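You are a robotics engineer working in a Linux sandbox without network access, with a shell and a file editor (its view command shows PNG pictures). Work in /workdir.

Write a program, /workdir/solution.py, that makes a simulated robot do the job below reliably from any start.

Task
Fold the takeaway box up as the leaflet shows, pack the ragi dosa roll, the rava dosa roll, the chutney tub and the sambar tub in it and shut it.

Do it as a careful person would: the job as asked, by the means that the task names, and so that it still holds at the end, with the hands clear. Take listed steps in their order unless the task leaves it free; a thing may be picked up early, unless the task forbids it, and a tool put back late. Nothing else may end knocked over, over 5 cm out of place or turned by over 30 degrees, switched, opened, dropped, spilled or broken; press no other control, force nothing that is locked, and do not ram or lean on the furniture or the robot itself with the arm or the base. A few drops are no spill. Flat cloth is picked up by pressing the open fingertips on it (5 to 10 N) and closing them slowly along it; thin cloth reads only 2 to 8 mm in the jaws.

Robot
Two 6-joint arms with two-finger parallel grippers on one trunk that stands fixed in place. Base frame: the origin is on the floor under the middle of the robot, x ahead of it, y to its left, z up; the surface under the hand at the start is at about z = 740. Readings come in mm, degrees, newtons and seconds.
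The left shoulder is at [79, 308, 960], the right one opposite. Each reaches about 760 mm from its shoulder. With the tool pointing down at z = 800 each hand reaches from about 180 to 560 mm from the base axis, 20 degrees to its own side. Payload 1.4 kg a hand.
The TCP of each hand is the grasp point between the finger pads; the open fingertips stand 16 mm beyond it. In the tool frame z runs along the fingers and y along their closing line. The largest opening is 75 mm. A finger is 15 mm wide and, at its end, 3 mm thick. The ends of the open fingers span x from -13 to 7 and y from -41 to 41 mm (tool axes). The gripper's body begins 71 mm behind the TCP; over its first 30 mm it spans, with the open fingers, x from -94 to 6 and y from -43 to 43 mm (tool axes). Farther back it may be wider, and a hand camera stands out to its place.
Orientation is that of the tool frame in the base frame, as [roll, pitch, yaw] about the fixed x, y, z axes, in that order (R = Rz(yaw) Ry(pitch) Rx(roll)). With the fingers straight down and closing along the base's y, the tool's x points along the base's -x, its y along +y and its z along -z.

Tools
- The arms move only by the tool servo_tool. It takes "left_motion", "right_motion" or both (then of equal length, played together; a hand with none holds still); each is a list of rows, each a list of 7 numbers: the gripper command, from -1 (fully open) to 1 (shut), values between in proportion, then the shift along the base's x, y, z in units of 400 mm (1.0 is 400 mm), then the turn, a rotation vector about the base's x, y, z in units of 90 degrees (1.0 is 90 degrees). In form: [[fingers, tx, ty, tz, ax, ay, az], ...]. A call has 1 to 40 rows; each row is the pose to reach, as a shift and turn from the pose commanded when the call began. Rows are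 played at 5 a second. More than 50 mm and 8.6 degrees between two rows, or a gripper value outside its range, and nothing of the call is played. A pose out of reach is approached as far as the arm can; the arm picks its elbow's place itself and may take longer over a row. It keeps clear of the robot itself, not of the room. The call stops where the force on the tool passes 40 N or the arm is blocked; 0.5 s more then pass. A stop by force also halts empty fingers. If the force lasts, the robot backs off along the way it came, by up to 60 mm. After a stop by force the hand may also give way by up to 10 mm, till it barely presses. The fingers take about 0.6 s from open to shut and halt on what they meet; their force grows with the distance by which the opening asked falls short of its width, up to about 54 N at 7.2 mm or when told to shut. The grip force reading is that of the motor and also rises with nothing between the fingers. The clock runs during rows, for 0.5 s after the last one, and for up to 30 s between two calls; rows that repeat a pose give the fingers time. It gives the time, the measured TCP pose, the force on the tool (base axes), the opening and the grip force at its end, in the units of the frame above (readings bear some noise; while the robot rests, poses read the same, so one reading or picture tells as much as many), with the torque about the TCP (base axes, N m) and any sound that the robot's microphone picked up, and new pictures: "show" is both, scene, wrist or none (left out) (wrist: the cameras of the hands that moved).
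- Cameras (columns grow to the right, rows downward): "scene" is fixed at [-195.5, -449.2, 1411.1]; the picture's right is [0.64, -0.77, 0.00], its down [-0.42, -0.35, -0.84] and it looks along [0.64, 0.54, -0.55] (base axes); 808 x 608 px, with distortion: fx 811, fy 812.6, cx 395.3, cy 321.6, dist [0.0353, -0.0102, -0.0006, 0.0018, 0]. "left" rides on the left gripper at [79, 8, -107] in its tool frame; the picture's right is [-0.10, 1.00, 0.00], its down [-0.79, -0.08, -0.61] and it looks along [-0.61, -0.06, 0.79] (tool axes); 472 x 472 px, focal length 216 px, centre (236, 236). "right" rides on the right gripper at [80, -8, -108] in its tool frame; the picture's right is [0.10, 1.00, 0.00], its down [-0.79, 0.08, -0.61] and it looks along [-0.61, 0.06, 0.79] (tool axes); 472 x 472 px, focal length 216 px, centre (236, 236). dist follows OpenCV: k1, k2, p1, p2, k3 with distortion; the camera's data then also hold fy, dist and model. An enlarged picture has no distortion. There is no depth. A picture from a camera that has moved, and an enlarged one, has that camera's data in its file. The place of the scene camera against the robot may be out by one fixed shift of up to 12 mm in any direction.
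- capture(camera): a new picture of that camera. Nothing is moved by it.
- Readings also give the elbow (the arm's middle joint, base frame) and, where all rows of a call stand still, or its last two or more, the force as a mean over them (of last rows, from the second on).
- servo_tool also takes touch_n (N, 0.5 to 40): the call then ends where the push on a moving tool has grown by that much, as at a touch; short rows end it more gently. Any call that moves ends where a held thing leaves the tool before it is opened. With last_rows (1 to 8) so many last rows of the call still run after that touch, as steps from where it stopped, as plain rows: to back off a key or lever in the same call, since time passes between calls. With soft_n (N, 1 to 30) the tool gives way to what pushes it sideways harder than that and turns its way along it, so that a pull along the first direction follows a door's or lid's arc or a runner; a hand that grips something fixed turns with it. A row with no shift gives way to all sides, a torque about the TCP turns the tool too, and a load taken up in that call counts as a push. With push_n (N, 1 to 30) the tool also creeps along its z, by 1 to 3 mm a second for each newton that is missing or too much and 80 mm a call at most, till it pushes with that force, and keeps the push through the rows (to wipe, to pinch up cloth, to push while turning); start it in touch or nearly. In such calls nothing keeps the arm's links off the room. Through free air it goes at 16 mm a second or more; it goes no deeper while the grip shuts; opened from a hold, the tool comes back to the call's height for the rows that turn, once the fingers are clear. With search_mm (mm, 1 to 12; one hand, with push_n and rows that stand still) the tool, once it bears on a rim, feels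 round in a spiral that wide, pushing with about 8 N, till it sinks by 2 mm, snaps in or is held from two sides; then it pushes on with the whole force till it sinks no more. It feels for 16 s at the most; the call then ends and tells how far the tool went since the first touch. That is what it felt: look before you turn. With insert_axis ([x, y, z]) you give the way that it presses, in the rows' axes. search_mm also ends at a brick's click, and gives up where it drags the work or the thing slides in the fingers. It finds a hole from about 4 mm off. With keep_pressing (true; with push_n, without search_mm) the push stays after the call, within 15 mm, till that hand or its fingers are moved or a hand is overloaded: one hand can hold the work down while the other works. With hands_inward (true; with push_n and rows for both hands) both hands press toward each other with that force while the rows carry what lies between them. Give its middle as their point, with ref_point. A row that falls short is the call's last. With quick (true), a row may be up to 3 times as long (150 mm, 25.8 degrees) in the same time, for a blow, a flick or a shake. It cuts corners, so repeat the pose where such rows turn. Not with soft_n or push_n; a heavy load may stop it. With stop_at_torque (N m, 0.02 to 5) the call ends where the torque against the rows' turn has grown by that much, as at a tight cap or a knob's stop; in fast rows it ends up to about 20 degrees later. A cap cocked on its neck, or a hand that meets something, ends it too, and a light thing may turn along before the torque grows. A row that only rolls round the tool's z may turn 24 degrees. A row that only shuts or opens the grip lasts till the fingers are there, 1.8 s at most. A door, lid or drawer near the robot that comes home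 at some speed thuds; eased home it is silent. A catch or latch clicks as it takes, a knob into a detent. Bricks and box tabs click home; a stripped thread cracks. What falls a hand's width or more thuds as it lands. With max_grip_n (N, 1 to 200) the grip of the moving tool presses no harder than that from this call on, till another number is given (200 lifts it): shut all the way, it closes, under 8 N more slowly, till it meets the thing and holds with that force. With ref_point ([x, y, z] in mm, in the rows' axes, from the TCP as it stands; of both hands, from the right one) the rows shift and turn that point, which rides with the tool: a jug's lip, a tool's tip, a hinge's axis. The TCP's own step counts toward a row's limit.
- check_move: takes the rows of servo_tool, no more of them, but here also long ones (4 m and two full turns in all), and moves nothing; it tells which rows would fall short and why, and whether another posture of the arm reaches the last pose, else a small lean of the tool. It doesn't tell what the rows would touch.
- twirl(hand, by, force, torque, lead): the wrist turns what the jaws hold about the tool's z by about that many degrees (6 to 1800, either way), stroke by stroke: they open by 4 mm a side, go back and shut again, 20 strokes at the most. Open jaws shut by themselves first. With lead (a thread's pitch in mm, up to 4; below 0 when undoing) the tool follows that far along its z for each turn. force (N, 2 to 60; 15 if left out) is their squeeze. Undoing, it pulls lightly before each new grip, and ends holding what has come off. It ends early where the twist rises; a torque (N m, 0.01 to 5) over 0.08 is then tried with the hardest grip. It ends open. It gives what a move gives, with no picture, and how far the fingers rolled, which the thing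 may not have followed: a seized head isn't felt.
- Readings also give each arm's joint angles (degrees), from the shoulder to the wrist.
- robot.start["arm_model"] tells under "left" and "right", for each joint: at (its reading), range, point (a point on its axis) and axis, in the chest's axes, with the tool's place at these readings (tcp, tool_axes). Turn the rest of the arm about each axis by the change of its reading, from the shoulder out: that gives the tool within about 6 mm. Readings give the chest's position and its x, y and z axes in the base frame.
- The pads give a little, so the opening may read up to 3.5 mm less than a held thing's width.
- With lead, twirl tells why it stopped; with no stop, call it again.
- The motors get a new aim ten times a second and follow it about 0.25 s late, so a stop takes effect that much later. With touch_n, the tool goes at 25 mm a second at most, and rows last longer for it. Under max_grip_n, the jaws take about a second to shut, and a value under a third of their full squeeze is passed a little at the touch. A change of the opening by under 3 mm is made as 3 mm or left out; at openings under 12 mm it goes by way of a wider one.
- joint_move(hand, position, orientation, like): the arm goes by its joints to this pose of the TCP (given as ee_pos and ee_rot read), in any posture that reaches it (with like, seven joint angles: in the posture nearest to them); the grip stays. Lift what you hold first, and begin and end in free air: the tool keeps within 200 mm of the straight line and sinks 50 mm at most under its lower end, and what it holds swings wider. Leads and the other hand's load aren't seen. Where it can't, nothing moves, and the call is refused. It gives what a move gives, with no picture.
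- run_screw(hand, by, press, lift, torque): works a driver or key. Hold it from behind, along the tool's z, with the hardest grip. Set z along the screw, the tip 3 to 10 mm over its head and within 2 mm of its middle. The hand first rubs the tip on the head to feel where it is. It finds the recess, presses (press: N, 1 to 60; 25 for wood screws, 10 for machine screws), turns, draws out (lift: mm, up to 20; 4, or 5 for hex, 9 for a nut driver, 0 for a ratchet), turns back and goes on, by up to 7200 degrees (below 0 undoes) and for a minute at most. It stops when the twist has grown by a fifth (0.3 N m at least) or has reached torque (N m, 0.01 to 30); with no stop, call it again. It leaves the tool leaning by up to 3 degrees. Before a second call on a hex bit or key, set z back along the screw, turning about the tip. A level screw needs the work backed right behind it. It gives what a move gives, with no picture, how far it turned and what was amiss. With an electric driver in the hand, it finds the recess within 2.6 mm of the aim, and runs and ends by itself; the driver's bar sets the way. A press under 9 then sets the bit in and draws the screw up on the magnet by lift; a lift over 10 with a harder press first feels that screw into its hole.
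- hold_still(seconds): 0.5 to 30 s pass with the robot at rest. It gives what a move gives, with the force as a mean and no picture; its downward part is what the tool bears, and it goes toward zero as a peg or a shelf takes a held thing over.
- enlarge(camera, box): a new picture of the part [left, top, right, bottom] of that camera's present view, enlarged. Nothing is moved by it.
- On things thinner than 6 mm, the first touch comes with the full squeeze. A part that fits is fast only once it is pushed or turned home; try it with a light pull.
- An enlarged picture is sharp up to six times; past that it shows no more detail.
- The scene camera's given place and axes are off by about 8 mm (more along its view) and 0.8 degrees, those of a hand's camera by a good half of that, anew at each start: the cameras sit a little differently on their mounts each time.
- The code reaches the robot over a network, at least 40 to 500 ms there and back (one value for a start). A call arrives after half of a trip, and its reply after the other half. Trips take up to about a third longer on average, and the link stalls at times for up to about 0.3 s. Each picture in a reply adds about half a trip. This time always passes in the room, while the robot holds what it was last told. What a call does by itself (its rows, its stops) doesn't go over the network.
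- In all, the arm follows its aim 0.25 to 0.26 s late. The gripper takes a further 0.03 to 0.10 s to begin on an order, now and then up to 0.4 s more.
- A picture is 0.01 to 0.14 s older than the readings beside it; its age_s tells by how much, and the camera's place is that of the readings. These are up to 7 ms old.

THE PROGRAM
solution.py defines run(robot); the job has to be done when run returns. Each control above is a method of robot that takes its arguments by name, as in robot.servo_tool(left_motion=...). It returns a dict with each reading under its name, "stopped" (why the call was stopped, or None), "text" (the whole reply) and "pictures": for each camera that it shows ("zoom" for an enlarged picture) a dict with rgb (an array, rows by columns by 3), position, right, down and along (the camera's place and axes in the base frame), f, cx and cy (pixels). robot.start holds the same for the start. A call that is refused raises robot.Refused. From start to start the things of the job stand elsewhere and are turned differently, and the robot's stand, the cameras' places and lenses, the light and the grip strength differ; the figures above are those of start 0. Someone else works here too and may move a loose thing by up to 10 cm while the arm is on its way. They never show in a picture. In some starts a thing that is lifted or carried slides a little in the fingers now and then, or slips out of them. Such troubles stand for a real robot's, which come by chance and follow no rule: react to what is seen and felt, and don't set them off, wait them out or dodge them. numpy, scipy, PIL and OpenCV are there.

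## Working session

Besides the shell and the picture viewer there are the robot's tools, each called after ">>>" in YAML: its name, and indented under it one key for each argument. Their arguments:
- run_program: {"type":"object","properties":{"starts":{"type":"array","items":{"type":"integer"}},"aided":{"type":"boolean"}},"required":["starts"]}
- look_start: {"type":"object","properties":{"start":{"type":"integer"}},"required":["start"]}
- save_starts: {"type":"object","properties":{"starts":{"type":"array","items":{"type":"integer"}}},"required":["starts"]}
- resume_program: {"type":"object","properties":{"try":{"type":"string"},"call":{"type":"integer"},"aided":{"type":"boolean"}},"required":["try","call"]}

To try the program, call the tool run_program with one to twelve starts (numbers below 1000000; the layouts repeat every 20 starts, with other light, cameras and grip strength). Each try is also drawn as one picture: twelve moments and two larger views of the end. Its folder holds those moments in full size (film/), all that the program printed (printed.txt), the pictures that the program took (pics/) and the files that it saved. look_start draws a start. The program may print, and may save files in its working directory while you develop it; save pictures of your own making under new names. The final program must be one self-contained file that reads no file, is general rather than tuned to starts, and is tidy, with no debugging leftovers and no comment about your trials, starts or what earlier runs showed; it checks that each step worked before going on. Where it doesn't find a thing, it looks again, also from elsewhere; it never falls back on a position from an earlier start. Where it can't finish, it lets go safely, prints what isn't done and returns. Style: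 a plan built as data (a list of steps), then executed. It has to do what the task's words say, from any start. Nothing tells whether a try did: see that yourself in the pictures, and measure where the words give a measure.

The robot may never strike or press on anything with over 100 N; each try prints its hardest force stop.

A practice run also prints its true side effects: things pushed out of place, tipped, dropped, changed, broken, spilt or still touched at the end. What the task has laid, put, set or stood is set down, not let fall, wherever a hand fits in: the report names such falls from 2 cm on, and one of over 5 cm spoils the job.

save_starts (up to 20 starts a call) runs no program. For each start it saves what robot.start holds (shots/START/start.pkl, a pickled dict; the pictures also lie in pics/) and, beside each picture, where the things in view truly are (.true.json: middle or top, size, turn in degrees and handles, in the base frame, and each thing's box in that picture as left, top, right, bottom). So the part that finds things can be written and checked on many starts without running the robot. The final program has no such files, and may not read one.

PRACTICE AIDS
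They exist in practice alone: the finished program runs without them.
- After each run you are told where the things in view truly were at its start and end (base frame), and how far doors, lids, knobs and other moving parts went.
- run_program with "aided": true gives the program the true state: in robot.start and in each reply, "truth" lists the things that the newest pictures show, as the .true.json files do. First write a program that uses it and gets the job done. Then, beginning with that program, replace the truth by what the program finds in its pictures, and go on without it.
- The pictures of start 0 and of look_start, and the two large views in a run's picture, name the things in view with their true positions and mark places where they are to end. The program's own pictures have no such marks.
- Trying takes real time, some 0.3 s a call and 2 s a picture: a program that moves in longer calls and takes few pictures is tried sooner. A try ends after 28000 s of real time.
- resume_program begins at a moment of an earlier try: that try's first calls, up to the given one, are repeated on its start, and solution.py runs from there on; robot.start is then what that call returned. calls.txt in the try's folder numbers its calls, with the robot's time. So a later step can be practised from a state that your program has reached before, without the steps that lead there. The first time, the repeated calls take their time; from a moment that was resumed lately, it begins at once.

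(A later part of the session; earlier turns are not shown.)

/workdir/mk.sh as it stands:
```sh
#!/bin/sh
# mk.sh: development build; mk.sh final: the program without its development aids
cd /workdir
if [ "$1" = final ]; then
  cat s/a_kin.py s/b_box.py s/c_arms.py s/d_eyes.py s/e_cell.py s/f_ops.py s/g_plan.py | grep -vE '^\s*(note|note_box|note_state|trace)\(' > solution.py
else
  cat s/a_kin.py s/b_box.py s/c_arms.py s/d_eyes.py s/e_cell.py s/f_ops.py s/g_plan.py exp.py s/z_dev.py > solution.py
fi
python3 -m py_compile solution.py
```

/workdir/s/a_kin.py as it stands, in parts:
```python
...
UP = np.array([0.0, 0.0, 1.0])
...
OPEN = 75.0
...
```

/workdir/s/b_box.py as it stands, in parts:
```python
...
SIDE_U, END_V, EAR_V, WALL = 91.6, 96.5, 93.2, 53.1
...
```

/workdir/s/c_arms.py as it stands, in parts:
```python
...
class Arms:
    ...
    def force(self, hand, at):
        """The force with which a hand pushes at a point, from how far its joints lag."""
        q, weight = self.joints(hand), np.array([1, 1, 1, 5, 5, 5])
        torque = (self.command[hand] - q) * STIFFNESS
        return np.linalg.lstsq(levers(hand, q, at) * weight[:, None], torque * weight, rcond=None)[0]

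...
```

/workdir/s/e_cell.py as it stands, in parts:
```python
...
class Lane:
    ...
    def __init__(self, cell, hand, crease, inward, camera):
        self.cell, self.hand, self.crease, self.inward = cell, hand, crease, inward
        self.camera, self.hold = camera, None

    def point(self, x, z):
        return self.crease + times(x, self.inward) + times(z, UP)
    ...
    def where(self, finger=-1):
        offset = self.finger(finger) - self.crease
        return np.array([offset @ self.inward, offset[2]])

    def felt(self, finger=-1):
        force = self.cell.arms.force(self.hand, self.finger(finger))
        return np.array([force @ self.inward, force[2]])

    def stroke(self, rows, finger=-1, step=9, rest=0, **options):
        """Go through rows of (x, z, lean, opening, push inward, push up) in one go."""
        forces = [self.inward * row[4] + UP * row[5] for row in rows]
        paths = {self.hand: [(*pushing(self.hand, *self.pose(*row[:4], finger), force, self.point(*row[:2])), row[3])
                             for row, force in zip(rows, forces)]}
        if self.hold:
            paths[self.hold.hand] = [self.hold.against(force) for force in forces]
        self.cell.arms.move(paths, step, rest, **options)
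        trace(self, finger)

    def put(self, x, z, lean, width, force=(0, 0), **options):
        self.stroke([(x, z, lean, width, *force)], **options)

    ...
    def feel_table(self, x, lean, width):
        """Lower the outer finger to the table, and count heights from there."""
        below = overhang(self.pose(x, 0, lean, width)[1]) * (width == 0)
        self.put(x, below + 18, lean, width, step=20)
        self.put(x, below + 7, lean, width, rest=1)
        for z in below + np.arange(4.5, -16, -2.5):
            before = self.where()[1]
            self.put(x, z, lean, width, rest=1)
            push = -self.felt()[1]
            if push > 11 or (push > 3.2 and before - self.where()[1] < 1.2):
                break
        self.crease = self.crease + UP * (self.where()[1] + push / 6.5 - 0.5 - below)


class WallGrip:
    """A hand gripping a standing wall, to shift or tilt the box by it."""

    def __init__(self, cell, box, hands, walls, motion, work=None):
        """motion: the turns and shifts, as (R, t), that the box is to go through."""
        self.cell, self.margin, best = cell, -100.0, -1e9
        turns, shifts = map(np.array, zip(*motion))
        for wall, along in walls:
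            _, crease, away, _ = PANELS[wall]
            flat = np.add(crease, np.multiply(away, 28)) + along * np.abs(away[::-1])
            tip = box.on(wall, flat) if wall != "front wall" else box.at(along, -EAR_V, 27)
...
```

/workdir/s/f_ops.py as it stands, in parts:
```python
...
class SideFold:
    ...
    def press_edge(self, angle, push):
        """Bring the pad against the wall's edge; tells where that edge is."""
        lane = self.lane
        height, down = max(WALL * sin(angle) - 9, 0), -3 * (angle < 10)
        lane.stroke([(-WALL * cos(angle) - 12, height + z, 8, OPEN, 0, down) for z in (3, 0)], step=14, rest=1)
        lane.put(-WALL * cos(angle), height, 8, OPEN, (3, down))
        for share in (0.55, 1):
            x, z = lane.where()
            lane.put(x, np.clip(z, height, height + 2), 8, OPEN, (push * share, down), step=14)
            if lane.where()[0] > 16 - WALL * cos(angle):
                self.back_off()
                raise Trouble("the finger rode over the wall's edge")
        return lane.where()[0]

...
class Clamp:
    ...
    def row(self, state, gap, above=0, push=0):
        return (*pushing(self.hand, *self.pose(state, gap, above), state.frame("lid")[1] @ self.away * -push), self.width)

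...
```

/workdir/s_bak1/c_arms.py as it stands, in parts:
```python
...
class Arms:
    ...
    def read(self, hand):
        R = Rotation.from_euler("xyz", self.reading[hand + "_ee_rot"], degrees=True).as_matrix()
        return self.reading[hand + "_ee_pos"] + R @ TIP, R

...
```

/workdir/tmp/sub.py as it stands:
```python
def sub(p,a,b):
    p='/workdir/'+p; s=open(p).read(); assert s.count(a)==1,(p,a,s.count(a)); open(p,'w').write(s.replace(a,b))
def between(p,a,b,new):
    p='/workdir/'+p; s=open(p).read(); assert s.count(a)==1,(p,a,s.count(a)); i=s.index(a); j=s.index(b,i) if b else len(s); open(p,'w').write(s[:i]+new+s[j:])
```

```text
1858s l 60 (59) | lid: the box is not where it was
1919s l 60 (59) | lid: the box is not where it was
1979s l 60 (59) | Stopped, as it did not come out as it should. Not done: shut the lid, flap inside

start 71: the program ran to its end; ended at 1815 s after 824 calls; force stops 0; side effects: none; picture: runs/083_start71/film.png
truly, at the start (base frame, mm): takeaway box middle [310.0, 31.0, 741.0], turned 177.0 degrees; ragi dosa roll middle [320.0, -549.0, 756.0], turned 64.0 degrees; takeaway box inside top [310.0, 30.0, 743.0], turned 177.0 degrees; rava dosa roll middle [349.0, -496.0, 756.0], turned 61.0 degrees; chutney tub middle [353.0, 330.0, 754.0], turned -159.0 degrees; sambar tub middle [579.0, 346.0, 754.0], turned 154.0 degrees; steel dosa platter middle [334.0, -522.0, 744.0], turned 62.0 degrees; takeaway box right side middle [192.0, 37.0, 741.0], turned to 0.0 degrees (shut 90.0, open 0.0); takeaway box front wall middle [316.0, 155.0, 741.0], turned to -0.0 degrees (shut 90.0, open 0.0); takeaway box right front ear middle [198.0, 159.0, 741.0], turned to -0.0 degrees (shut 90.0, open 0.0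); takeaway box wall top middle [317.0, 184.0, 741.0], turned to -0.0 degrees (shut 90.0, open 0.0); takeaway box back wall middle [304.0, -92.0, 741.0], turned to -0.0 degrees (shut 90.0, open 0.0); takeaway box right back ear middle [186.0, -85.0, 741.0], turned to 0.0 degrees (shut 90.0, open 0.0); takeaway box left side middle [428.0, 26.0, 741.0], turned to 0.0 degrees (shut 90.0, open 0.0); takeaway box inner wall middle [318.0, 214.0, 741.0], turned to -0.0 degrees (shut 90.0, open 0.0); takeaway box left front ear middle [433.0, 148.0, 741.0], turned to -0.0 degrees (shut 90.0, open 0.0)
truly, at the end (base frame, mm): takeaway box middle [372.0, 2.0, 741.0], turned -91.0 degrees; ragi dosa roll middle [373.0, -55.0, 755.0], turned 89.0 degrees; takeaway box inside top [374.0, 2.0, 743.0], turned -91.0 degrees; rava dosa roll middle [375.0, -10.0, 755.0], turned 90.0 degrees; chutney tub middle [409.0, 47.0, 757.0], turned 169.0 degrees; sambar tub middle [337.0, 48.0, 757.0], turned -74.0 degrees; steel dosa platter middle [334.0, -522.0, 744.0], turned 62.0 degrees; takeaway box right side middle [371.0, -89.0, 768.0], turned to 89.2 degrees (shut 90.0, open 0.0); takeaway box left side middle [373.0, 94.0, 768.0], turned to 89.9 degrees (shut 90.0, open 0.0); takeaway box right lid wing middle [524.0, -90.0, 871.0], turned to 79.8 degrees (shut 90.0, open 0.0); takeaway box left lid wing middle [527.0, 92.0, 871.0], turned to 77.7 degrees (shut 90.0, open 0.0); takeaway box right back ear middle [464.0, -61.0, 768.0], turned to 89.8 degrees (shut 90.0, open 0.0); takeaway box left back ear middle [467.0, 64.0, 768.0], turned to 86.8 degrees (shut 90.0, open 0.0); takeaway box wall top middle [278.0, 4.0, 794.0], turned to 90.8 degrees (shut 90.0, open 0.0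); takeaway box front wall middle [275.0, 4.0, 768.0], turned to 89.5 degrees (shut 90.0, open 0.0)
truly, parts that move: takeaway box right side turns from 90 (shut) to 0 (open) degrees: 0 at the start, 0 to 160.4 on the way, 89.2 at the end; takeaway box front wall turns from 90 (shut) to 0 (open) degrees: -0 at the start, -0 to 90.5 on the way, 89.5 at the end; takeaway box right front ear turns from 90 (shut) to 0 (open) degrees: -0 at the start, -76.5 to 162.5 on the way, 89.6 at the end; takeaway box wall top turns from 90 (shut) to 0 (open) degrees: -0 at the start, -0 to 98.1 on the way, 90.8 at the end; takeaway box back wall turns from 90 (shut) to 0 (open) degrees: -0 at the start, -0.3 to 90.5 on the way, 39.6 at the end; takeaway box right back ear turns from 90 (shut) to 0 (open) degrees: 0 at the start, -76.4 to 162 on the way, 89.8 at the end; takeaway box left side turns from 90 (shut) to 0 (open) degrees: 0 at the start, 0 to 160.7 on the way, 89.9 at the end; takeaway box inner wall turns from 90 (shut) to 0 (open) degrees: -0 at the start, -0 to 106.7 on the way, 88.4 at the end
170s ls 92 (91) | right side: the finger slipped off the wall's edge
270s rs 9 (3) | 345s rs 61 (60) | 423s rs 90 (89) | 487s lfe 86 (89) | 542s rfe 4 (8) | 605s lbe 89 (87) | 664s rfe 91 (92) | 735s rbe 26 (28) | 792s rbe 92 (90) | 913s fw 87 (90) | 996s bw 43 (40) | 1079s rlw 81 (80) | 1165s llw 78 (78) | 1228s lf 66 (67) | 1273s rdr -3 | rava dosa roll: stopped in row 4 (right hand): the held thing left the tool; the commanded pose is now the measured one
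1325s rdr -1000 | rava dosa roll: the rava dosa roll slipped out of the jaws
1381s rdr -1000 | 1441s rdr -2 | 1488s ct -3 | 1541s st -1 | 1605s l 95 (57) | lid: the right hand fell short
1668s l -22 (29) | lid: there is no place for the box where the hands can do this
1711s l -22 (29) | lid: there is no place for the box where the hands can do this
1746s l -22 (29) | lid: there is no place for the box where the hands can do this
1781s l -22 (29) | lid: there is no place for the box where the hands can do this
1815s l -22 (29) | Stopped, as it did not come out as it should. Not done: shut the lid, flap inside
```

```bash
cd /workdir
cat > tmp/sides.py <<'E'
import sys,re,glob
for f in sys.argv[1:]:
    L=open(f+'/detail.txt').read().split('\n'); cur=None
    for l in L:
        m=re.search(r'arrange (left|right) side (\[.*?\]) (\S+)',l)
        if m: cur=[f[-2:],m.group(1)[0]]; key=m.group(1)[0]+'s'; n=0; continue
        if cur is None: continue
        m=re.search(r'lane (-?\d+),(-?\d+) F(-?\d+),(-?\d+)',l)
        if m:
            n+=1; a=re.search(r'\b'+key+r'=(-?\d+)',l)
            if 1<n<14: cur.append('%s,%s/%s,%s'%m.groups())
        m=re.search(r'\d+s [rl]s (-?\d+)',l)
        if m: print('OK ' if int(m.group(1))>80 else 'BAD',*cur); cur=None
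E
python3 tmp/sides.py runs/083_* | cut -c1-190
```

```text
OK  61 l -64,9/-1,-2 -64,6/-1,-2 -64,3/-1,-1 -63,2/-1,-2 -64,2/-1,-4 -63,-0/-0,-3 -60,-0/4,-2 -55,-0/6,-3 -56,-1/13,-3 -66,23/-0,-1 -62,-0/-0,-3 -60,-0/4,-2
BAD 61 r -65,10/1,-10 -65,6/1,-7 -65,5/1,-9 -65,5/1,-17 -67,1/1,-8 -39,3/1,-8 -1,9/1,-6 -68,22/1,-6
OK  61 r -64,8/0,-4 -64,5/0,-2 -64,4/0,-7 -66,-0/0,-4 -54,-0/3,-4 -55,-1/7,-4 -55,-0/13,-6 -66,22/-0,-1 -66,-0/0,-5 -52,-1/3,-3 -52,-0/7,-5 -53,1/13,-10
BAD 62 r -66,8/1,-4 -66,5/0,-1 -66,4/1,-5 -69,-1/1,-4 -56,-1/3,-3 -22,5/2,-3 -70,21/1,-3
BAD 62 r -64,10/1,-7 -64,8/1,-9 -63,6/1,-9 -63,3/1,-9 -63,2/1,-12 -65,2/1,-8 -36,4/1,-7 4,11/1,-7 -66,21/0,-0
BAD 62 r -65,9/0,-5 -65,6/0,-5 -65,3/0,-3 -65,1/0,-5 -65,1/1,-12 -68,-1/0,-2 -56,-1/3,-2 -56,-1/7,-3 -57,0/13,-6 -67,21/-0,1 -67,-0/0,-4 -55,0/4,-6
BAD 62 r -62,11/1,-10 -61,8/0,-10 -62,6/1,-12 -65,2/0,-10 -38,3/1,-7 1,10/1,-6 -65,22/0,-6
BAD 62 r -65,9/1,-4 -65,7/1,-6 -65,5/1,-7 -65,1/1,-4 -66,1/1,-10 -68,0/1,-5 -55,-0/3,-4 -56,-0/8,-3 -57,1/14,-7 -67,22/0,-1 -68,-1/1,-3 -56,-1/4,-2
BAD 62 r -64,8/0,-3 -64,5/0,-1 -64,3/0,-1 -64,1/0,-4 -64,1/1,-10 -67,-1/0,-1 -56,-1/3,-1 -56,-1/7,-2 -57,2/14,-8 -67,21/-0,2 -66,-1/0,-0 -55,-0/4,-3
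OK  62 l -66,7/-0,1 -66,5/-0,-1 -65,1/-0,1 -65,-0/-0,-0 -66,-1/-0,-1 -66,-1/-1,-4 -66,0/-0,-3 -63,0/5,-2 -58,1/6,-4 -56,1/12,-3 -66,21/-0,1 -65,0/-0,-3
OK  63 l -64,7/-0,-0 -64,5/-0,-0 -64,3/-0,-1 -64,1/-0,-2 -65,1/-0,-4 -65,-0/-0,-3 -59,1/4,-3 -50,1/5,-4 -50,0/13,-3 -67,23/-0,-1 -66,-0/-0,-3 -59,-0/5,-2
BAD 63 r -63,8/0,-4 -63,6/0,-5 -63,5/1,-12 -65,0/0,-7 -51,1/3,-9 -13,6/1,-5 -66,19/-0,3
BAD 63 r -64,8/1,-6 -64,6/0,-5 -63,4/1,-11 -63,4/2,-23 -67,1/1,-9 -36,1/0,-2 2,8/2,-10 -67,22/1,-8
BAD 63 r -63,8/0,-7 -62,6/0,-7 -62,5/1,-13 -65,0/0,-8 -54,0/4,-7 -54,1/8,-9 -56,1/14,-10 -64,23/0,-3 -63,-0/-0,-3 -53,1/4,-8 -54,1/7,-9 -55,2/13,-10
BAD 63 r -64,7/0,-0 -64,4/0,1 -64,4/1,-11 -65,-1/0,-3 -54,-0/3,-5 -55,1/8,-8
BAD 63 r -64,9/1,-10 -63,7/1,-13 -66,1/1,-12 -37,3/1,-9 2,8/2,-7 -67,21/0,-4
OK  63 r -64,7/0,-1 -65,5/0,-1 -64,4/1,-12 -67,-1/0,2 -54,-1/3,-1 -55,-0/8,-5 -57,-1/14,-4 -66,21/-0,3 -67,-1/0,0 -53,-0/3,-4 -53,-1/7,-4 -55,-0/13,-6
OK  65 r -63,7/-0,1 -63,4/-0,1 -63,2/-0,0 -63,1/0,-6 -65,-0/0,-3 -66,-1/5,-5 -55,-0/5,-1 -57,-0/14,-5 -65,21/-0,3 -65,-0/0,-4 -66,-1/5,-5 -53,-0/4,1
OK  65 l -65,8/-0,-1 -65,6/-0,-1 -64,4/-0,-2 -65,-0/0,-0 -65,-0/-0,-3 -65,-0/-1,-5 -65,-0/-0,-3 -64,-1/5,-1 -59,0/6,-4 -54,-1/12,-3 -67,22/0,-0 -62,-1/-1,-3
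OK  67 l -62,7/0,0 -62,5/-0,-1 -62,2/0,-0 -63,1/-0,-1 -63,-0/-0,-3 -63,0/-1,-6 -62,-0/-0,-3 -61,-0/5,-0 -57,-1/7,-2 -54,-1/13,-2 -66,22/0,0 -61,-1/-0,-3
BAD 67 r -61,9/0,-8 -61,6/0,-7 -62,6/1,-16 -65,1/0,-8 -36,2/1,-4 3,8/1,-3 -64,22/0,-3
BAD 67 r -62,8/0,-6 -62,7/1,-11 -65,-1/0,-3 -53,-1/3,-1 -54,0/8,-6 -55,1/14,-9 -65,21/0,-0 -65,-1/0,-3 -54,-1/3,-4 -54,-1/7,-3 -56,1/13,-9 8,27/3,-6
BAD 67 r -63,8/0,-1 -63,7/0,-7 -64,6/1,-15 -67,-1/0,2 -53,-1/3,3 -54,-0/7,-2 -55,1/14,-6 -67,22/0,-1 -66,0/0,-4 -53,1/3,-6 -54,0/7,-2 12,13/1,-3
BAD 67 r -62,7/0,-1 -63,6/0,-7 -66,0/0,-6 -53,-1/3,-3 -54,-0/8,-6 -55,-0/14,-6 -66,22/0,1 -65,-0/0,-5 -52,0/3,-6 -53,1/7,-10 -55,2/13,-9 6,26/3,-3
OK  67 r -64,7/-0,0 -64,6/1,-8 -66,-0/0,-3 -53,-1/3,-2 -53,-1/7,-3 -55,-1/13,-3 -64,22/-0,-1 -64,-1/0,-2 -51,-1/3,-2 -52,0/7,-5 -52,2/13,-11 -48,16/13,-5
BAD 68 l -64,9/0,-9 -65,7/1,-10 -65,3/0,-7 -65,1/0,-8 -65,-1/1,-11 -68,-1/0,-6 -54,0/3,-8 -55,2/8,-13 -57,4/14,-12 -65,23/0,-8 -67,-0/0,-7 -55,0/4,-8
OK  68 l -62,7/0,2 -62,5/0,0 -64,2/0,0 -63,-0/0,1 -63,-1/1,-7 -66,-1/0,-2 -54,-1/4,-1 -55,-1/8,-1 -56,1/14,-8 -66,21/0,4 -65,-1/0,1 -52,-1/3,-2
OK  68 r -63,8/-0,-2 -62,6/-0,-2 -63,4/-0,-3 -63,1/-0,-2 -63,-1/-0,-2 -64,-0/-1,-5 -64,-0/-0,-4 -60,-0/5,-2 -54,-1/6,-4 -53,-2/14,-2 -64,23/-0,-2 -63,-0/-0,-4
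OK  69 l -63,8/-0,-2 -64,6/-0,-2 -64,5/-0,-3 -65,1/-0,-2 -66,1/-0,-4 -65,-0/-0,-3 -58,-1/4,-2 -53,-0/6,-4 -53,-0/13,-3 -64,23/-0,-1 -62,-0/-1,-3 -56,0/4,-3
BAD 69 r -63,9/0,-5 -63,7/1,-8 -63,3/0,-4 -63,3/1,-13 -66,-0/0,-3 -56,-1/3,-1 -56,-0/7,-3 -57,2/14,-9 -68,23/0,-2 -66,1/0,-6 -56,1/4,-7 -29,3/2,-3
OK  69 r -65,8/1,-4 -64,5/0,-3 -63,3/0,-4 -64,3/1,-12 -66,-0/0,-2 -56,-0/4,-4 -57,-1/8,-1 -58,0/14,-4 -67,23/0,-2 -66,-1/0,-2 -54,-1/4,-2 -55,0/7,-5
OK  70 r -62,7/0,-0 -62,5/0,-1 -62,3/0,-1 -62,2/1,-6 -64,-0/0,-3 -55,-1/4,-2 -55,-0/8,-2 -57,-1/14,-2 -65,21/-0,3 -65,-0/0,-3 -53,-0/3,-3 -54,-1/7,-3
OK  70 l -66,9/0,-1 -65,6/-0,-1 -65,3/0,-1 -66,1/0,-1 -65,0/-0,-3 -65,1/-1,-5 -64,-0/-0,-3 -61,0/5,-2 -56,-0/6,-3 -53,-1/13,-2 -65,21/0,1 -63,0/-0,-3
OK  71 l -66,6/0,1 -66,3/0,1 -64,-1/0,2 -64,-1/-0,0 -64,-1/-0,-2 -64,-2/-1,-4 -64,0/-0,-4 -64,0/5,-1 -64,0/7,-3 -56,-0/12,-4 -66,22/-0,-0 -64,0/-1,-4
BAD 71 r -63,7/0,-0 -63,5/0,0 -62,2/-0,-1 -62,2/0,-11 -66,-0/0,-5 -54,-1/3,-3 -55,-0/8,-5 -56,2/14,-12 -65,22/-0,-1 -66,-0/0,-5 -55,-1/3,-2 -56,-1/7,-3
BAD 71 r -63,6/-0,4 -63,4/0,1 -64,2/0,1 -64,2/1,-9 -66,-1/0,-1 -54,-1/3,-1 -54,-1/7,-1 -56,-1/12,-1 -53,14/13,-0 -45,29/13,-6 -39,36/11,-7 -5,44/8,-6
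OK  71 r -64,10/1,-11 -64,7/1,-11 -27,36/1,-5 -16,42/1,-7 -1,44/3,-8 11,40/4,-6 23,35/4,-6 34,31/4,-5 38,28/6,-13 42,22/6,-22 48,12/3,-17 48,12/2,-15
OK  72 r -64,10/0,-4 -65,10/0,-7 -65,-0/-0,-3 -51,-0/2,-2 -51,1/7,-4 -51,2/13,-4 -67,22/0,-0 -64,0/-0,-3 -49,-0/2,-3 -49,-0/7,-3 -49,1/12,-4 -44,15/12,-1
OK  72 l -70,7/-0,1 -69,4/-0,1 -70,2/-0,1 -71,1/-1,-1 -71,2/-1,-3 -71,2/-1,-5 -69,-1/-0,-2 -66,-1/5,-0 -64,-1/6,-2 -57,-1/11,-3 -72,23/-0,0 -66,-1/-0,-2
OK  78 r -62,6/-1,4 -63,4/-0,2 -62,2/-1,2 -63,-0/-0,0 -63,-0/0,-9 -65,-0/-0,-2 -55,-1/3,-1 -56,-1/7,-1 -57,-0/14,-3 -65,21/-1,5 -64,-1/-0,1 -54,-1/3,-0
OK  78 l -63,8/-0,-1 -65,5/-0,-0 -64,4/-0,-1 -64,1/-0,-1 -64,1/-1,-3 -64,0/-0,-3 -61,1/5,-2 -53,0/6,-3 -54,-0/14,-2 -67,21/0,1 -62,-1/-0,-3 -62,1/5,-2
OK  79 r -63,8/0,-4 -64,5/0,-2 -63,2/-0,3 -63,-0/0,-1 -64,-1/1,-14 -67,-2/0,4 -55,-2/3,3 -55,-1/7,-1 -57,-1/13,-8 -65,22/0,-1 -65,-0/0,-6 -54,-2/3,3
OK  79 l -65,10/-0,-2 -65,6/-0,-1 -65,4/-0,-2 -66,1/-0,-1 -66,1/-0,-3 -66,1/-1,-5 -65,-0/-0,-3 -58,0/4,-3 -51,0/6,-3 -51,0/14,-2 -67,24/0,-2 -63,0/-0,-4
```

```bash
cd /workdir; grep -n "arrange\|confirm\|survey" runs/083_start62/detail.txt | cut -c1-200 | head -40; awk '/arrange right side/{n++} n==7' runs/083_start62/detail.txt | cut -c1-200 | head -40; cat tmp/lg.py
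```

```text
11:[29 t=48] arrange right side [371.8 -99.4 153.7] 26 [390.  -20.  153.7]
12:[31 t=53] confirm [ 370. -101.  154.] [ 4.6 -9.9 -0.1] [0.84] [ 0.3 -0.2 -0.   0.2  0.1  0.6]
13:[42 t=75] survey [388. -30. 154.] [ 8.6 -8.8 -0.7] [0.84, 0.87]
14:[42 t=75] arrange right side [387.6 -29.8 154.3] 30 None
15:[44 t=78] confirm [386. -27. 154.] [ 7.3 -5.6 -0.8] [0.89] [-0.1 -0.   0.   0.1 -0.3 -1.1]
16:[49 t=86] confirm [389. -30. 154.] [ 9.9 -9.  -0.8] [0.84] [ 0.1 -0.3  0.  -0.2  0.3  1.7]
25:[77 t=139] survey [386. -29. 154.] [ 7.4 -8.3 -0.6] [0.86, 0.89, 0.85, 0.91] llw=-3(0)
27:[77 t=139] arrange right side [386.4 -29.3 154.4] 30 None
28:[79 t=144] confirm [386. -27. 154.] [ 7.1 -6.2 -0.8] [0.88] [-0.  -0.   0.   0.  -0.2 -1.4] llw=-3
29:[84 t=152] confirm [389. -29. 154.] [10.1 -8.5 -0.9] [0.83] [ 0.1 -0.3 -0.  -0.3  0.2  1.6] llw=-3
40:[112 t=199] survey [387. -29. 154.] [ 8.3 -8.5 -0.7] [0.87, 0.89, 0.85, 0.88] llw=-4(0)
42:[112 t=199] arrange right side [387.3 -29.5 154.3] 30 None
43:[114 t=204] confirm [386. -27. 154.] [ 7.3 -6.3 -0.8] [0.9] [-0.1  0.   0.   0.1 -0.2 -1.5] llw=-4
44:[119 t=212] confirm [389. -29. 154.] [10.  -8.1 -0.9] [0.84] [ 0.1 -0.2 -0.  -0.2  0.2  1.2] llw=-4
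60:[152 t=268] survey [387. -30. 154.] [ 8.7 -9.5 -0.7] [0.87, 0.91, 0.87, 0.87] llw=-4(0)
62:[152 t=268] arrange right side [386.7 -29.5 154.3] 30 None
63:[154 t=272] confirm [386. -27. 154.] [ 7.8 -6.8 -0.8] [0.89] [-0.1 -0.   0.   0.1 -0.2 -2. ] llw=-4
64:[159 t=280] confirm [389. -29. 154.] [10.7 -8.7 -0.8] [0.83] [ 0.1 -0.2 -0.  -0.3  0.2  1.1] llw=-4
73:[187 t=334] survey [386. -29. 154.] [ 7.6 -9.3 -0.6] [0.86, 0.86, 0.87, 0.91] rlw=4(0) llw=-5(0)
75:[187 t=334] arrange right side [385.6 -29.3 154.4] 30 None
76:[189 t=338] confirm [386. -27. 154.] [ 8.1 -7.4 -0.8] [0.88] [-0.1  0.   0.  -0.  -0.2 -1.5] rlw=4 llw=-5
77:[194 t=347] confirm [388. -29. 154.] [10.2 -8.8 -0.9] [0.84] [ 0.1 -0.1 -0.  -0.2  0.1  1.2] rlw=4 llw=-5
95:[231 t=412] survey [384. -28. 154.] [ 6.8 -8.5 -1.5] [0.86, 0.87, 0.87, 0.92] rlw=4(0) llw=-5(0)
97:[231 t=412] arrange right side [383.8 -28.5 154.5] 30 None
98:[233 t=417] confirm [384. -27. 154.] [ 6.7 -6.8 -1.7] [0.88] [-0.  -0.   0.   0.  -0.1 -2. ] rlw=4 llw=-5
99:[238 t=425] confirm [387. -28. 154.] [ 9.8 -8.3 -1.7] [0.83] [ 0.1 -0.2 -0.  -0.3  0.1  1.4] rlw=4 llw=-5
117:[275 t=490] survey [383. -28. 155.] [ 7.3 -8.9 -1.5] [0.86, 0.87, 0.87, 0.9] rlw=5(0) llw=-5(0)
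119:[275 t=490] arrange left side [383.3 -27.9 154.5] 18 None
120:[278 t=498] confirm [388. -27. 154.] [12.1 -8.2 -2. ] [0.86] [ 0.   0.1  0.  -0.4 -0.1  0.5] rlw=5 llw=-5
121:[283 t=507] confirm [386. -30. 155.] [ 4.9 -5.9 -0.3] [0.91] [-0.2  0.2 -0.1  0.2  0.2 -1.7] rlw=5 llw=-5
156:[327 t=570] survey [391. -34. 154.] [ 7.5 -9.2 -0.5] [0.87, 0.88] rlw=6(0) ls=89 llw=-4(0) lfe=-40 lbe=-42
[231 t=412] arrange right side [383.8 -28.5 154.5] 30 None
[233 t=417] confirm [384. -27. 154.] [ 6.7 -6.8 -1.7] [0.88] [-0.  -0.   0.   0.  -0.1 -2. ] rlw=4 llw=-5
[238 t=425] confirm [387. -28. 154.] [ 9.8 -8.3 -1.7] [0.83] [ 0.1 -0.2 -0.  -0.3  0.1  1.4] rlw=4 llw=-5
[239 t=427]    lane -65,20 F0,-3 
[240 t=428]    lane -64,8 F0,-3 
[241 t=429]    lane -64,5 F0,-1 
[242 t=430]    lane -64,3 F0,-1 
[243 t=431]    lane -64,1 F0,-4 
[244 t=432]    lane -64,1 F1,-10 
[245 t=434]    lane -67,-1 F0,-1 
[246 t=435]    lane -56,-1 F3,-1 
[247 t=436]    lane -56,-1 F7,-2 
[248 t=437]    lane -57,2 F14,-8 rs=3
[249 t=440]    lane -67,21 F-0,2 
[250 t=441]    lane -66,-1 F0,-0 
[251 t=443]    lane -55,-0 F4,-3 
[252 t=444]    lane -56,1 F7,-6 
[253 t=445]    lane -58,1 F13,-5 rs=2
[254 t=446]    lane 5,26 F1,2 
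[255 t=448]    lane -66,28 F-0,3 
[275 t=490] survey [383. -28. 155.] [ 7.3 -8.9 -1.5] [0.86, 0.87, 0.87, 0.9] rlw=5(0) llw=-5(0)
[275 t=490] 490s rs 1 (1)
[275 t=490] arrange left side [383.3 -27.9 154.5] 18 None
[278 t=498] confirm [388. -27. 154.] [12.1 -8.2 -2. ] [0.86] [ 0.   0.1  0.  -0.4 -0.1  0.5] rlw=5 llw=-5
[283 t=507] confirm [386. -30. 155.] [ 4.9 -5.9 -0.3] [0.91] [-0.2  0.2 -0.1  0.2  0.2 -1.7] rlw=5 llw=-5
[284 t=509]    lane -66,18 F-0,0 
[285 t=510]    lane -66,7 F-0,1 
[286 t=511]    lane -66,5 F-0,-1 
[287 t=512]    lane -65,1 F-0,1 
[288 t=513]    lane -65,-0 F-0,-0 
[289 t=514]    lane -66,-1 F-0,-1 
[290 t=515]    lane -66,-1 F-1,-4 
[291 t=516]    lane -66,0 F-0,-3 
[292 t=518]    lane -63,0 F5,-2 
[293 t=518]    lane -58,1 F6,-4 
[294 t=520]    lane -56,1 F12,-3 
[295 t=522]    lane -66,21 F-0,1 ls=4
[296 t=524]    lane -65,0 F-0,-3 ls=4
[297 t=525]    lane -60,-0 F5,-2 ls=4
[298 t=526]    lane -59,1 F6,-4 ls=4
import sys,pickle,glob
exec(open('/workdir/tmp/core.py').read()); exec(open('/workdir/s/c_arms.py').read())
d=glob.glob(f'/workdir/runs/{int(sys.argv[1]):03d}_*')[0]; L=pickle.load(open(d+'/log.pkl','rb'))
a,b=float(sys.argv[2]),float(sys.argv[3]); names=sys.argv[4:]
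A=Arms.__new__(Arms); A.sent={}
for rows,r in L:
    A.reading=r
    for h in rows: A.sent[h]=rows[h][-1][:2]
    if not a<=r['t']<=b: continue
    o=f"{r['t']:.0f}"
    for h in rows:
        p,R=A.pose(h); o+=f" {h[0]}{p.round().astype(int)} f{A.force(h,p).round().astype(int)} r{np.round(r[h+'_wrist_force']).astype(int)} w{r[h+'_width']:.0f}"
    T={t['name'].replace('takeaway box ',''):t for t in r.get('truth',[])}
    if 'takeaway box' in T: t=T['takeaway box']; o+=f" B{t['centre'][0]:.0f},{t['centre'][1]:.0f},{t['yaw']:.0f},{t['tilt']}"
    for n,t in T.items():
        ab=''.join(w[0] for w in n.split())
        if ab in names and 'now' in t: o+=f" {ab}{t['now']:.0f}"
    print(o,(r['stopped'] or '')[:50],r.get('heard',''))
```

```bash
cd /workdir; cat > tmp/p4.py <<'E'
import sys; sys.path.insert(0,'/workdir/tmp')
from sub import *
between('s/e_cell.py','''        self.put(x, below + 18, lean, width, step=20)''','''

class WallGrip''','''        self.put(x, below + 23, lean, width, step=20)
        readings = []
        for z in below + np.arange(18, -17, -2):
            self.put(x, z, lean, width, rest=1)
            readings.append((self.where()[1] - z, -self.felt()[1]))
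            lag, push = readings[-1] - np.median(readings, axis=0)
            if lag > 1.3 and push > 3:
                break
        self.crease = self.crease + UP * (self.where()[1] - below)
        self.drag = np.median(readings, axis=0)[1]
''')
sub('s/e_cell.py','''        self.camera, self.hold = camera, None
''','''        self.camera, self.hold = camera, None
        self.drag = 0.0  # the push that it takes to lower the hand through free air
''')
sub('s/e_cell.py','''force @ self.inward, force[2]])''','''force @ self.inward, force[2] + self.drag])''')
sub('s/e_cell.py','''UP * row[5] for row in rows]''','''UP * (row[5] - self.drag) for row in rows]''')
sub('s/f_ops.py','''            x, z = lane.where()
            lane.put(x, np.clip(z, height, height + 2), 8, OPEN, (push * share, down), step=14)
''','''            x = lane.where()[0]
            deeper = 1.2 * (angle < 10 and x > -WALL - 7)  # the pad is to bite at the very bottom of the edge
            lane.put(x, height - deeper, 8, OPEN, (push * share, down), step=14)
''')
E
python3 tmp/p4.py; ./mk.sh
for r in 79 68 69 63 71; do echo == $r; sed -n '/arrange lid \[/,$p' runs/083_start$r/detail.txt | grep -v "spot\| down \| in " | sed 's/fw=.*bw=/bw=/; s/ [lr][fb]e=[-0-9()]*//g; s/ [lr]s=[-0-9()]*//g' | cut -c1-170 | head -19; done
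```

```text
== 79
[723 t=1609] arrange lid [357.3  -2.2 288.7] 17 [385.   0. 268.]
[725 t=1614] confirm [354.  -1. 289.] [-14.4   5.4   1.8] [0.67] [-0.1  0.1  0.   0.3 -0.1  0.4] bw=40 l=33 lf=68 rlw=76 llw=82(78)
[731 t=1627] lower 17 right [ 10 -20 -20] ('left', 52, 0.35, [[0.49, 0.66, 0.57], [-0.76, -0.0, 0.65], [0.43, -0.75, 0.5]]) ('right', 52, 0.35, [[-0.22, 0.74, 0.63], [-0.
[733 t=1630] confirm [395.   1. 268.] [-3.3 10.3  1.1] [0.83] [-0.1  0.   0.1 -0.9 -0.1 -2.1] bw=42 l=32 lf=68(63) rlw=76(70) llw=82(78)
[736 t=1636] confirm [392.  -2. 269.] [-5.7  6.2  1.5] [0.86] [ 0.2  0.2 -0.   0.2  0.3  0.7] bw=67(63) l=41(46) lf=68(63) rlw=76(70) llw=82(78)
[754 t=1673] survey [386.   1. 267.] [-8.9  6.6  1.7] [0.86, 0.9] bw=88 l=68 lf=63 rlw=88 llw=77(88)
[754 t=1673] 1673s l 87 (65)
[754 t=1673] arrange lid [386.1   0.6 266.7] 6 None
[754 t=1673] shut 2 left [ 30.  332.8   0. ] 52 [[-0.89, -0.44, -0.11], [0.44, -0.76, -0.49], [0.13, -0.48, 0.87]] [0.0, 0.64, -0.77]
[756 t=1678] confirm [392.   3. 267.] [-3.2  9.3  2.3] [0.91] [-0.  -0.2  0.  -0.5 -0.2 -1.1] bw=88 l=68 lf=63 rlw=88 llw=77(88)
[761 t=1690] confirm [394.   4. 267.] [4.  4.9 4. ] [0.4] [ 0.   0.   0.  -0.2 -0.1  0.1] bw=87(90) l=68(62) lf=63 rlw=88 llw=77(88)
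[779 t=1735] survey [380.   8. 264.] [-8.9  8.8  1.5] [0.91, 0.94, 0.81, 0.88] bw=87 l=64 lf=64 rlw=87 llw=83(88)
[779 t=1735] 1735s l 62 (61)
[779 t=1735] arrange lid [380.1   7.8 264.5] 8 None
[779 t=1735] shut 4 left [ 30.  332.8   0. ] 52 [[-0.92, -0.29, 0.26], [0.16, -0.89, -0.43], [0.35, -0.35, 0.87]] [-0.13, 0.22, -0.97]
[781 t=1741] confirm [386.   8. 266.] [-3.3  8.5  2.9] [0.79] [-0.   0.1 -0.  -0.5  0.  -0.3] bw=87 l=64(61) lf=64 rlw=87 llw=83(88)
[786 t=1752] confirm [385.   8. 266.] [-2.5  9.2  4. ] [0.47] [-0.  -0.  -0.   0.  -0.1  0.1] bw=88 l=65(60) lf=64 rlw=87 llw=83(88)
[804 t=1796] survey [379.   8. 264.] [-9.1  9.3  1.9] [0.91, 0.92, 0.84, 0.9] bw=87 l=64 lf=63 rlw=87 llw=81(88)
[804 t=1796] 1796s l 61 (60)
== 68
[746 t=1620] arrange lid [ 363.1   43.2 -100.5] 21 [385.   0. -88.]
[748 t=1626] confirm [ 363.   42. -100.] [0.9 4.1 0.7] [0.79] [ 0.4 -0.1  0.   0.   0.1 -1.4] bw=44 l=37 lf=67 rlw=77 llw=81
[754 t=1638] lower 21 left [-10   0  20] ('left', 52, 0.35, [[0.22, 0.74, 0.63], [-0.76, -0.28, 0.59], [0.61, -0.61, 0.5]]) ('right', 52, 0.35, [[-0.49, 0.66, 0.57], [-0.
[756 t=1641] confirm [385.  -0. -87.] [3.2 3.9 1.8] [0.75] [-0.  -0.1 -0.  -0.   0.  -2.6] bw=44 l=35 lf=67 rlw=77(73) llw=81
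[759 t=1647] confirm [385.   1. -88.] [3.4 5.3 1.3] [0.92] [-0.3 -0.3  0.  -0.  -0.1  1. ] bw=64 l=44 lf=67 rlw=77(73) llw=81
[777 t=1682] survey [383.  -3. -90.] [5.8 5.7 0.5] [0.8, 0.93] bw=93 l=64 lf=65 rlw=92(88) llw=105(87)
[777 t=1682] 1682s l 100 (66)
[777 t=1682] arrange lid [382.8  -3.3 -89.5] 13 None
[777 t=1682] shut 9 right [ 30.  332.8   0. ] 52 [[0.89, -0.44, -0.11], [0.44, 0.76, 0.49], [-0.13, -0.48, 0.87]] [-0.0, -0.47, -0.88]
[779 t=1690] confirm [382.  -3. -89.] [5.2 5.9 0.7] [0.86] [-0.1 -0.2 -0.   0.1 -0.  -2.3] bw=93 l=64 lf=65 rlw=92(88) llw=105(87)
[784 t=1700] confirm [381.   3. -89.] [ 17.8 -22.   15.2] [0.19] [-0.1  0.1 -0.1  0.1 -0.5 -0.6] bw=94(90) l=65(55) lf=65 rlw=92(88) llw=105
[802 t=1742] survey [ 367.   31. -103.] [3.6 6.  1.4] [0.81, 0.95, 0.89, 0.91] bw=91 l=54 lf=63 rlw=87 llw=86
[802 t=1742] 1742s l 55 (55)
[802 t=1742] arrange lid [ 366.6   31.  -102.6] 25 None
[802 t=1742] shut 21 left [  0.  332.8   0. ] 52 [[-0.92, -0.29, 0.26], [0.16, -0.89, -0.43], [0.35, -0.35, 0.87]] [0.0, 0.26, -0.97]
[804 t=1749] confirm [ 367.   30. -103.] [3.6 5.3 0.8] [0.88] [-0.1  0.1  0.  -0.   0.1  1.4] bw=91 l=54 lf=63 rlw=87 llw=86
[809 t=1760] confirm [ 363.   34. -103.] [0.9 8.5 1.1] [0.94] [ 0.2 -0.1 -0.   0.3 -0.3 -0.4] bw=91 l=53 lf=64 rlw=87 llw=86
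[817 t=1775] off bw=89 fw=90 iw=92 llw=88 l=82 lf=94 wt=87 [363.0, 26.0, 741.0]
[818 t=1778] home bw=90 fw=90 iw=92 llw=88 l=90 lf=90 wt=87 [363.0, 26.0, 741.0] [-1.6  2.3  0.6]
== 69
[648 t=1295] arrange lid [368.7   0.4 279.3] 26 None
[648 t=1295] lower 22 left [  0 -10  20] ('left', 52, 0.35, [[0.18, 0.91, 0.36], [-0.73, -0.13, 0.67], [0.66, -0.38, 0.64]]) ('right', 63, 0.35, [[-0.49, 0.66, 0.57], [-0
[650 t=1300] confirm [366.  -5. 279.] [-4.5 -1.6  0. ] [0.81] [-0.1 -0.1 -0.   0.3  0.4 -1.1] bw=38 l=31 lf=71 rlw=73 llw=82(78)
[653 t=1306] confirm [367.  -3. 279.] [-3.  -0.2  0.2] [0.93] [-0.5 -0.1  0.  -0.1 -0.1  1.5] bw=68 l=40 lf=71 rlw=73 llw=82(78)
[671 t=1340] survey [363.  -3. 278.] [0.2 4.5 1.1] [0.86, 0.87] bw=93 l=63 lf=67 rlw=106(88) llw=101(88)
[671 t=1340] 1340s l 99 (65)
[671 t=1340] arrange lid [363.2  -2.5 278.1] 19 None
[671 t=1340] shut 15 left [  0.  332.8   0. ] 52 [[-0.92, -0.29, 0.26], [0.16, -0.89, -0.43], [0.35, -0.35, 0.87]] [-0.23, 0.41, -0.88]
[673 t=1345] confirm [361.  -6. 278.] [-1.8  0.7  0.9] [0.88] [ 0.  -0.2 -0.   0.2  0.3  1. ] bw=93 l=64 lf=67 rlw=106(88) llw=101(88)
[678 t=1355] confirm [362.  -5. 278.] [ 26.5  90.4 -26.6] [-0.02] [-0.  -0.  -0.  -0.1 -0.2  0.2] bw=93(90) l=64(47) lf=67 rlw=106 llw=101(86)
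[696 t=1401] survey [335. -94. 306.] [-1.3  0.5  0.9] [0.84, 0.89, 0.71, 0.88] bw=90 l=46 lf=67 rlw=53(86) llw=84
[702 t=1418] survey [335. -94. 306.] [-1.3  0.8  0.9] [0.83, 0.89, 0.71, 0.88, 0.82, 0.82] bw=90 l=46 lf=67 rlw=85 llw=85
[702 t=1418] 1418s l 47 (47)
[702 t=1418] arrange lid [334.7 -94.2 305.9] 17 None
[702 t=1418] shut 13 right [-30.  332.8   0. ] 63 [[0.49, -0.24, 0.84], [-0.31, 0.85, 0.43], [-0.81, -0.47, 0.34]] [-0.13, -0.22, -0.97]
[704 t=1450] confirm [334. -94. 306.] [-2.4  1.3  1.4] [0.68] [ 0.1 -0.2 -0.   0.1 -0.  -0.8] bw=90 l=46 lf=67 rlw=85 llw=85
[709 t=1460] confirm [332. -93. 307.] [-4.1  1.5  1.6] [0.81] [ 0.1 -0.2 -0.   0.2 -0.   1.7] bw=90 l=46 lf=68 rlw=85 llw=85
[717 t=1476] off bw=90 fw=90 iw=91 llw=88 l=79 lf=96 wt=88 [337.0, -93.0, 741.0]
[718 t=1479] home bw=90 fw=90 iw=91 llw=88 l=92 lf=89 wt=88 [337.0, -93.0, 741.0] [-3.5 -5.  -5.4]
== 63
[815 t=1727] arrange lid [365.7  39.7 260.1] 28 None
[815 t=1727] lower 24 right [  0 -10 -10] ('left', 63, 0.35, [[0.49, 0.66, 0.57], [-0.76, -0.0, 0.65], [0.43, -0.75, 0.5]]) ('right', 52, 0.35, [[-0.18, 0.91, 0.36], [-0.
[817 t=1731] confirm [368.  43. 261.] [-14.1   4.5  -0.5] [0.86] [ 0.3 -0.1  0.  -0.2 -0.3 -2.1] bw=41(46) l=40(37) lf=65(61) rlw=79 llw=83(76)
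[820 t=1737] confirm [371.  35. 260.] [-11.2  -1.6  -1.2] [0.88] [ 0.1 -0.6 -0.1 -0.3  0.6  0.2] bw=58 l=49 lf=65(61) rlw=79 llw=83(76)
[838 t=1771] survey [356.  42. 262.] [-13.4  -1.6  -0.9] [0.91, 0.88] bw=87 l=69(65) lf=58 rlw=87 llw=78(90)
[838 t=1771] 1771s l 88 (65)
[838 t=1771] arrange lid [355.6  42.4 262.1] 24 None
[838 t=1771] shut 20 left [  0.  332.8   0. ] 52 [[-0.92, -0.29, 0.26], [0.16, -0.89, -0.43], [0.35, -0.35, 0.87]] [-0.13, 0.22, -0.97]
[840 t=1776] confirm [357.  45. 263.] [-12.2   0.6  -0.4] [0.38] [-0.   0.   0.  -0.1 -0.2  0.1] bw=87(90) l=69(65) lf=58 rlw=87 llw=78(90)
[853 t=1806] survey [356.  44. 263.] [-12.9  -0.2  -0.4] [0.94, 0.86, 0.92, 0.77] bw=89 l=65 lf=59 rlw=109(87) llw=86(90)
[853 t=1806] 1806s l 65 (65)
[853 t=1806] arrange lid [356.1  43.8 262.6] 23 None
[853 t=1806] shut 19 left [  0.  332.8   0. ] 52 [[-0.92, -0.29, 0.26], [0.16, -0.89, -0.43], [0.35, -0.35, 0.87]] [0.0, 0.26, -0.97]
[855 t=1815] confirm [357.  47. 262.] [-12.    3.   -0.7] [0.87] [-0.1 -0.1  0.  -0.1 -0.3 -2.1] bw=89 l=65 lf=59 rlw=109(87) llw=86(90)
[860 t=1825] confirm [354.  44. 261.] [-11.7  -1.3  -1.7] [0.93] [ 0.2 -0.1  0.   0.2  0.3  0.1] bw=88 l=66 lf=61 rlw=109(87) llw=86(90)
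[868 t=1840] off bw=90 fw=90 iw=91 llw=89 l=82 lf=95 wt=88 [366.0, 45.0, 741.0]
[869 t=1843] home bw=90 fw=90 iw=91 llw=88 l=91 lf=90 wt=88 [366.0, 46.0, 741.0] [-1.2  1.5 -1.7]
[872 t=1852] free bw=90 llw=88 l=91 lf=89 rlw=88 wt=88 [365.0, 45.0, 741.0]
[879 t=1866] survey [354.  45. 262.] [-10.6   0.4  -0.2] [0.91, 0.89] bw=91 l=89 lf=78(89) rlw=84 llw=83(88)
== 71
[719 t=1541] arrange lid [356.  -45.1 280.1] 23 [385.   0. 268.]
[721 t=1546] confirm [360. -46. 280.] [-1.6 -3.7 -1.2] [0.81] [ 0.1 -0.  -0.  -0.4  0.1 -0.9] bw=40(44) l=34(29) lf=68 rlw=80 llw=80
[727 t=1558] lower 23 right [ 10 -10 -30] ('left', 52, 0.35, [[0.49, 0.66, 0.57], [-0.76, -0.0, 0.65], [0.43, -0.75, 0.5]]) ('right', 52, 0.35, [[-0.22, 0.74, 0.63], [-0.
[729 t=1562] confirm [383.  -2. 268.] [-4.6 -2.5 -0.7] [0.64] [ 0.1  0.  -0.   0.1  0.1 -0.4] bw=42 l=31 lf=68 rlw=80 llw=80
[732 t=1568] confirm [387.  -3. 268.] [-0.2 -4.4 -0.9] [0.76] [ 0.4 -0.3 -0.  -0.3  0.2  0. ] bw=67 l=40 lf=68 rlw=80 llw=80
[750 t=1605] survey [381.  -0. 268.] [-1.  -2.1 -0.8] [0.83, 0.84] bw=89 l=59 lf=65 rlw=87 llw=107(88)
[750 t=1605] 1605s l 95 (57)
[750 t=1605] arrange lid [381.   -0.1 268.2] 10 None
[750 t=1605] shut 6 right [ 30.  332.8   0. ] 52 [[0.89, -0.44, -0.11], [0.44, 0.76, 0.49], [-0.13, -0.48, 0.87]] [-0.0, -0.47, -0.88]
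[752 t=1611] confirm [381.  -2. 269.] [-1.2 -3.6 -0.2] [0.89] [-0.  -0.1 -0.   0.   0.1 -1.4] bw=89 l=59 lf=65 rlw=87 llw=107(88)
[757 t=1622] confirm [368.   2. 268.] [-3.8  0.1 -0.5] [0.76] [-0.9  0.  -0.   1.1 -0.3 -1.5] bw=88 l=54(50) lf=64 rlw=87 llw=107(88)
[776 t=1668] survey [369.  -1. 269.] [-2.8 -3.  -0.3] [0.8, 0.84, 0.82, 0.8] bw=38 l=30 lf=70 rlw=84(80) llw=81
[776 t=1668] 1668s l -22 (29)
[776 t=1668] arrange None [369.2  -1.  268.7] 0.0 None
[788 t=1711] survey [367.  -1. 269.] [-4.9 -2.9 -0.2] [0.85, 0.82, 0.79, 0.81] bw=36 l=32 lf=68 rlw=84(80) llw=79
[788 t=1711] 1711s l -22 (29)
[788 t=1711] arrange None [367.1  -0.9 268.8] 0.0 None
[800 t=1746] survey [366.  -1. 269.] [-5.8 -2.6 -0.2] [0.84, 0.81, 0.85, 0.79] bw=35 l=33 lf=68 rlw=83(80) llw=79
[800 t=1746] 1746s l -22 (29)
```

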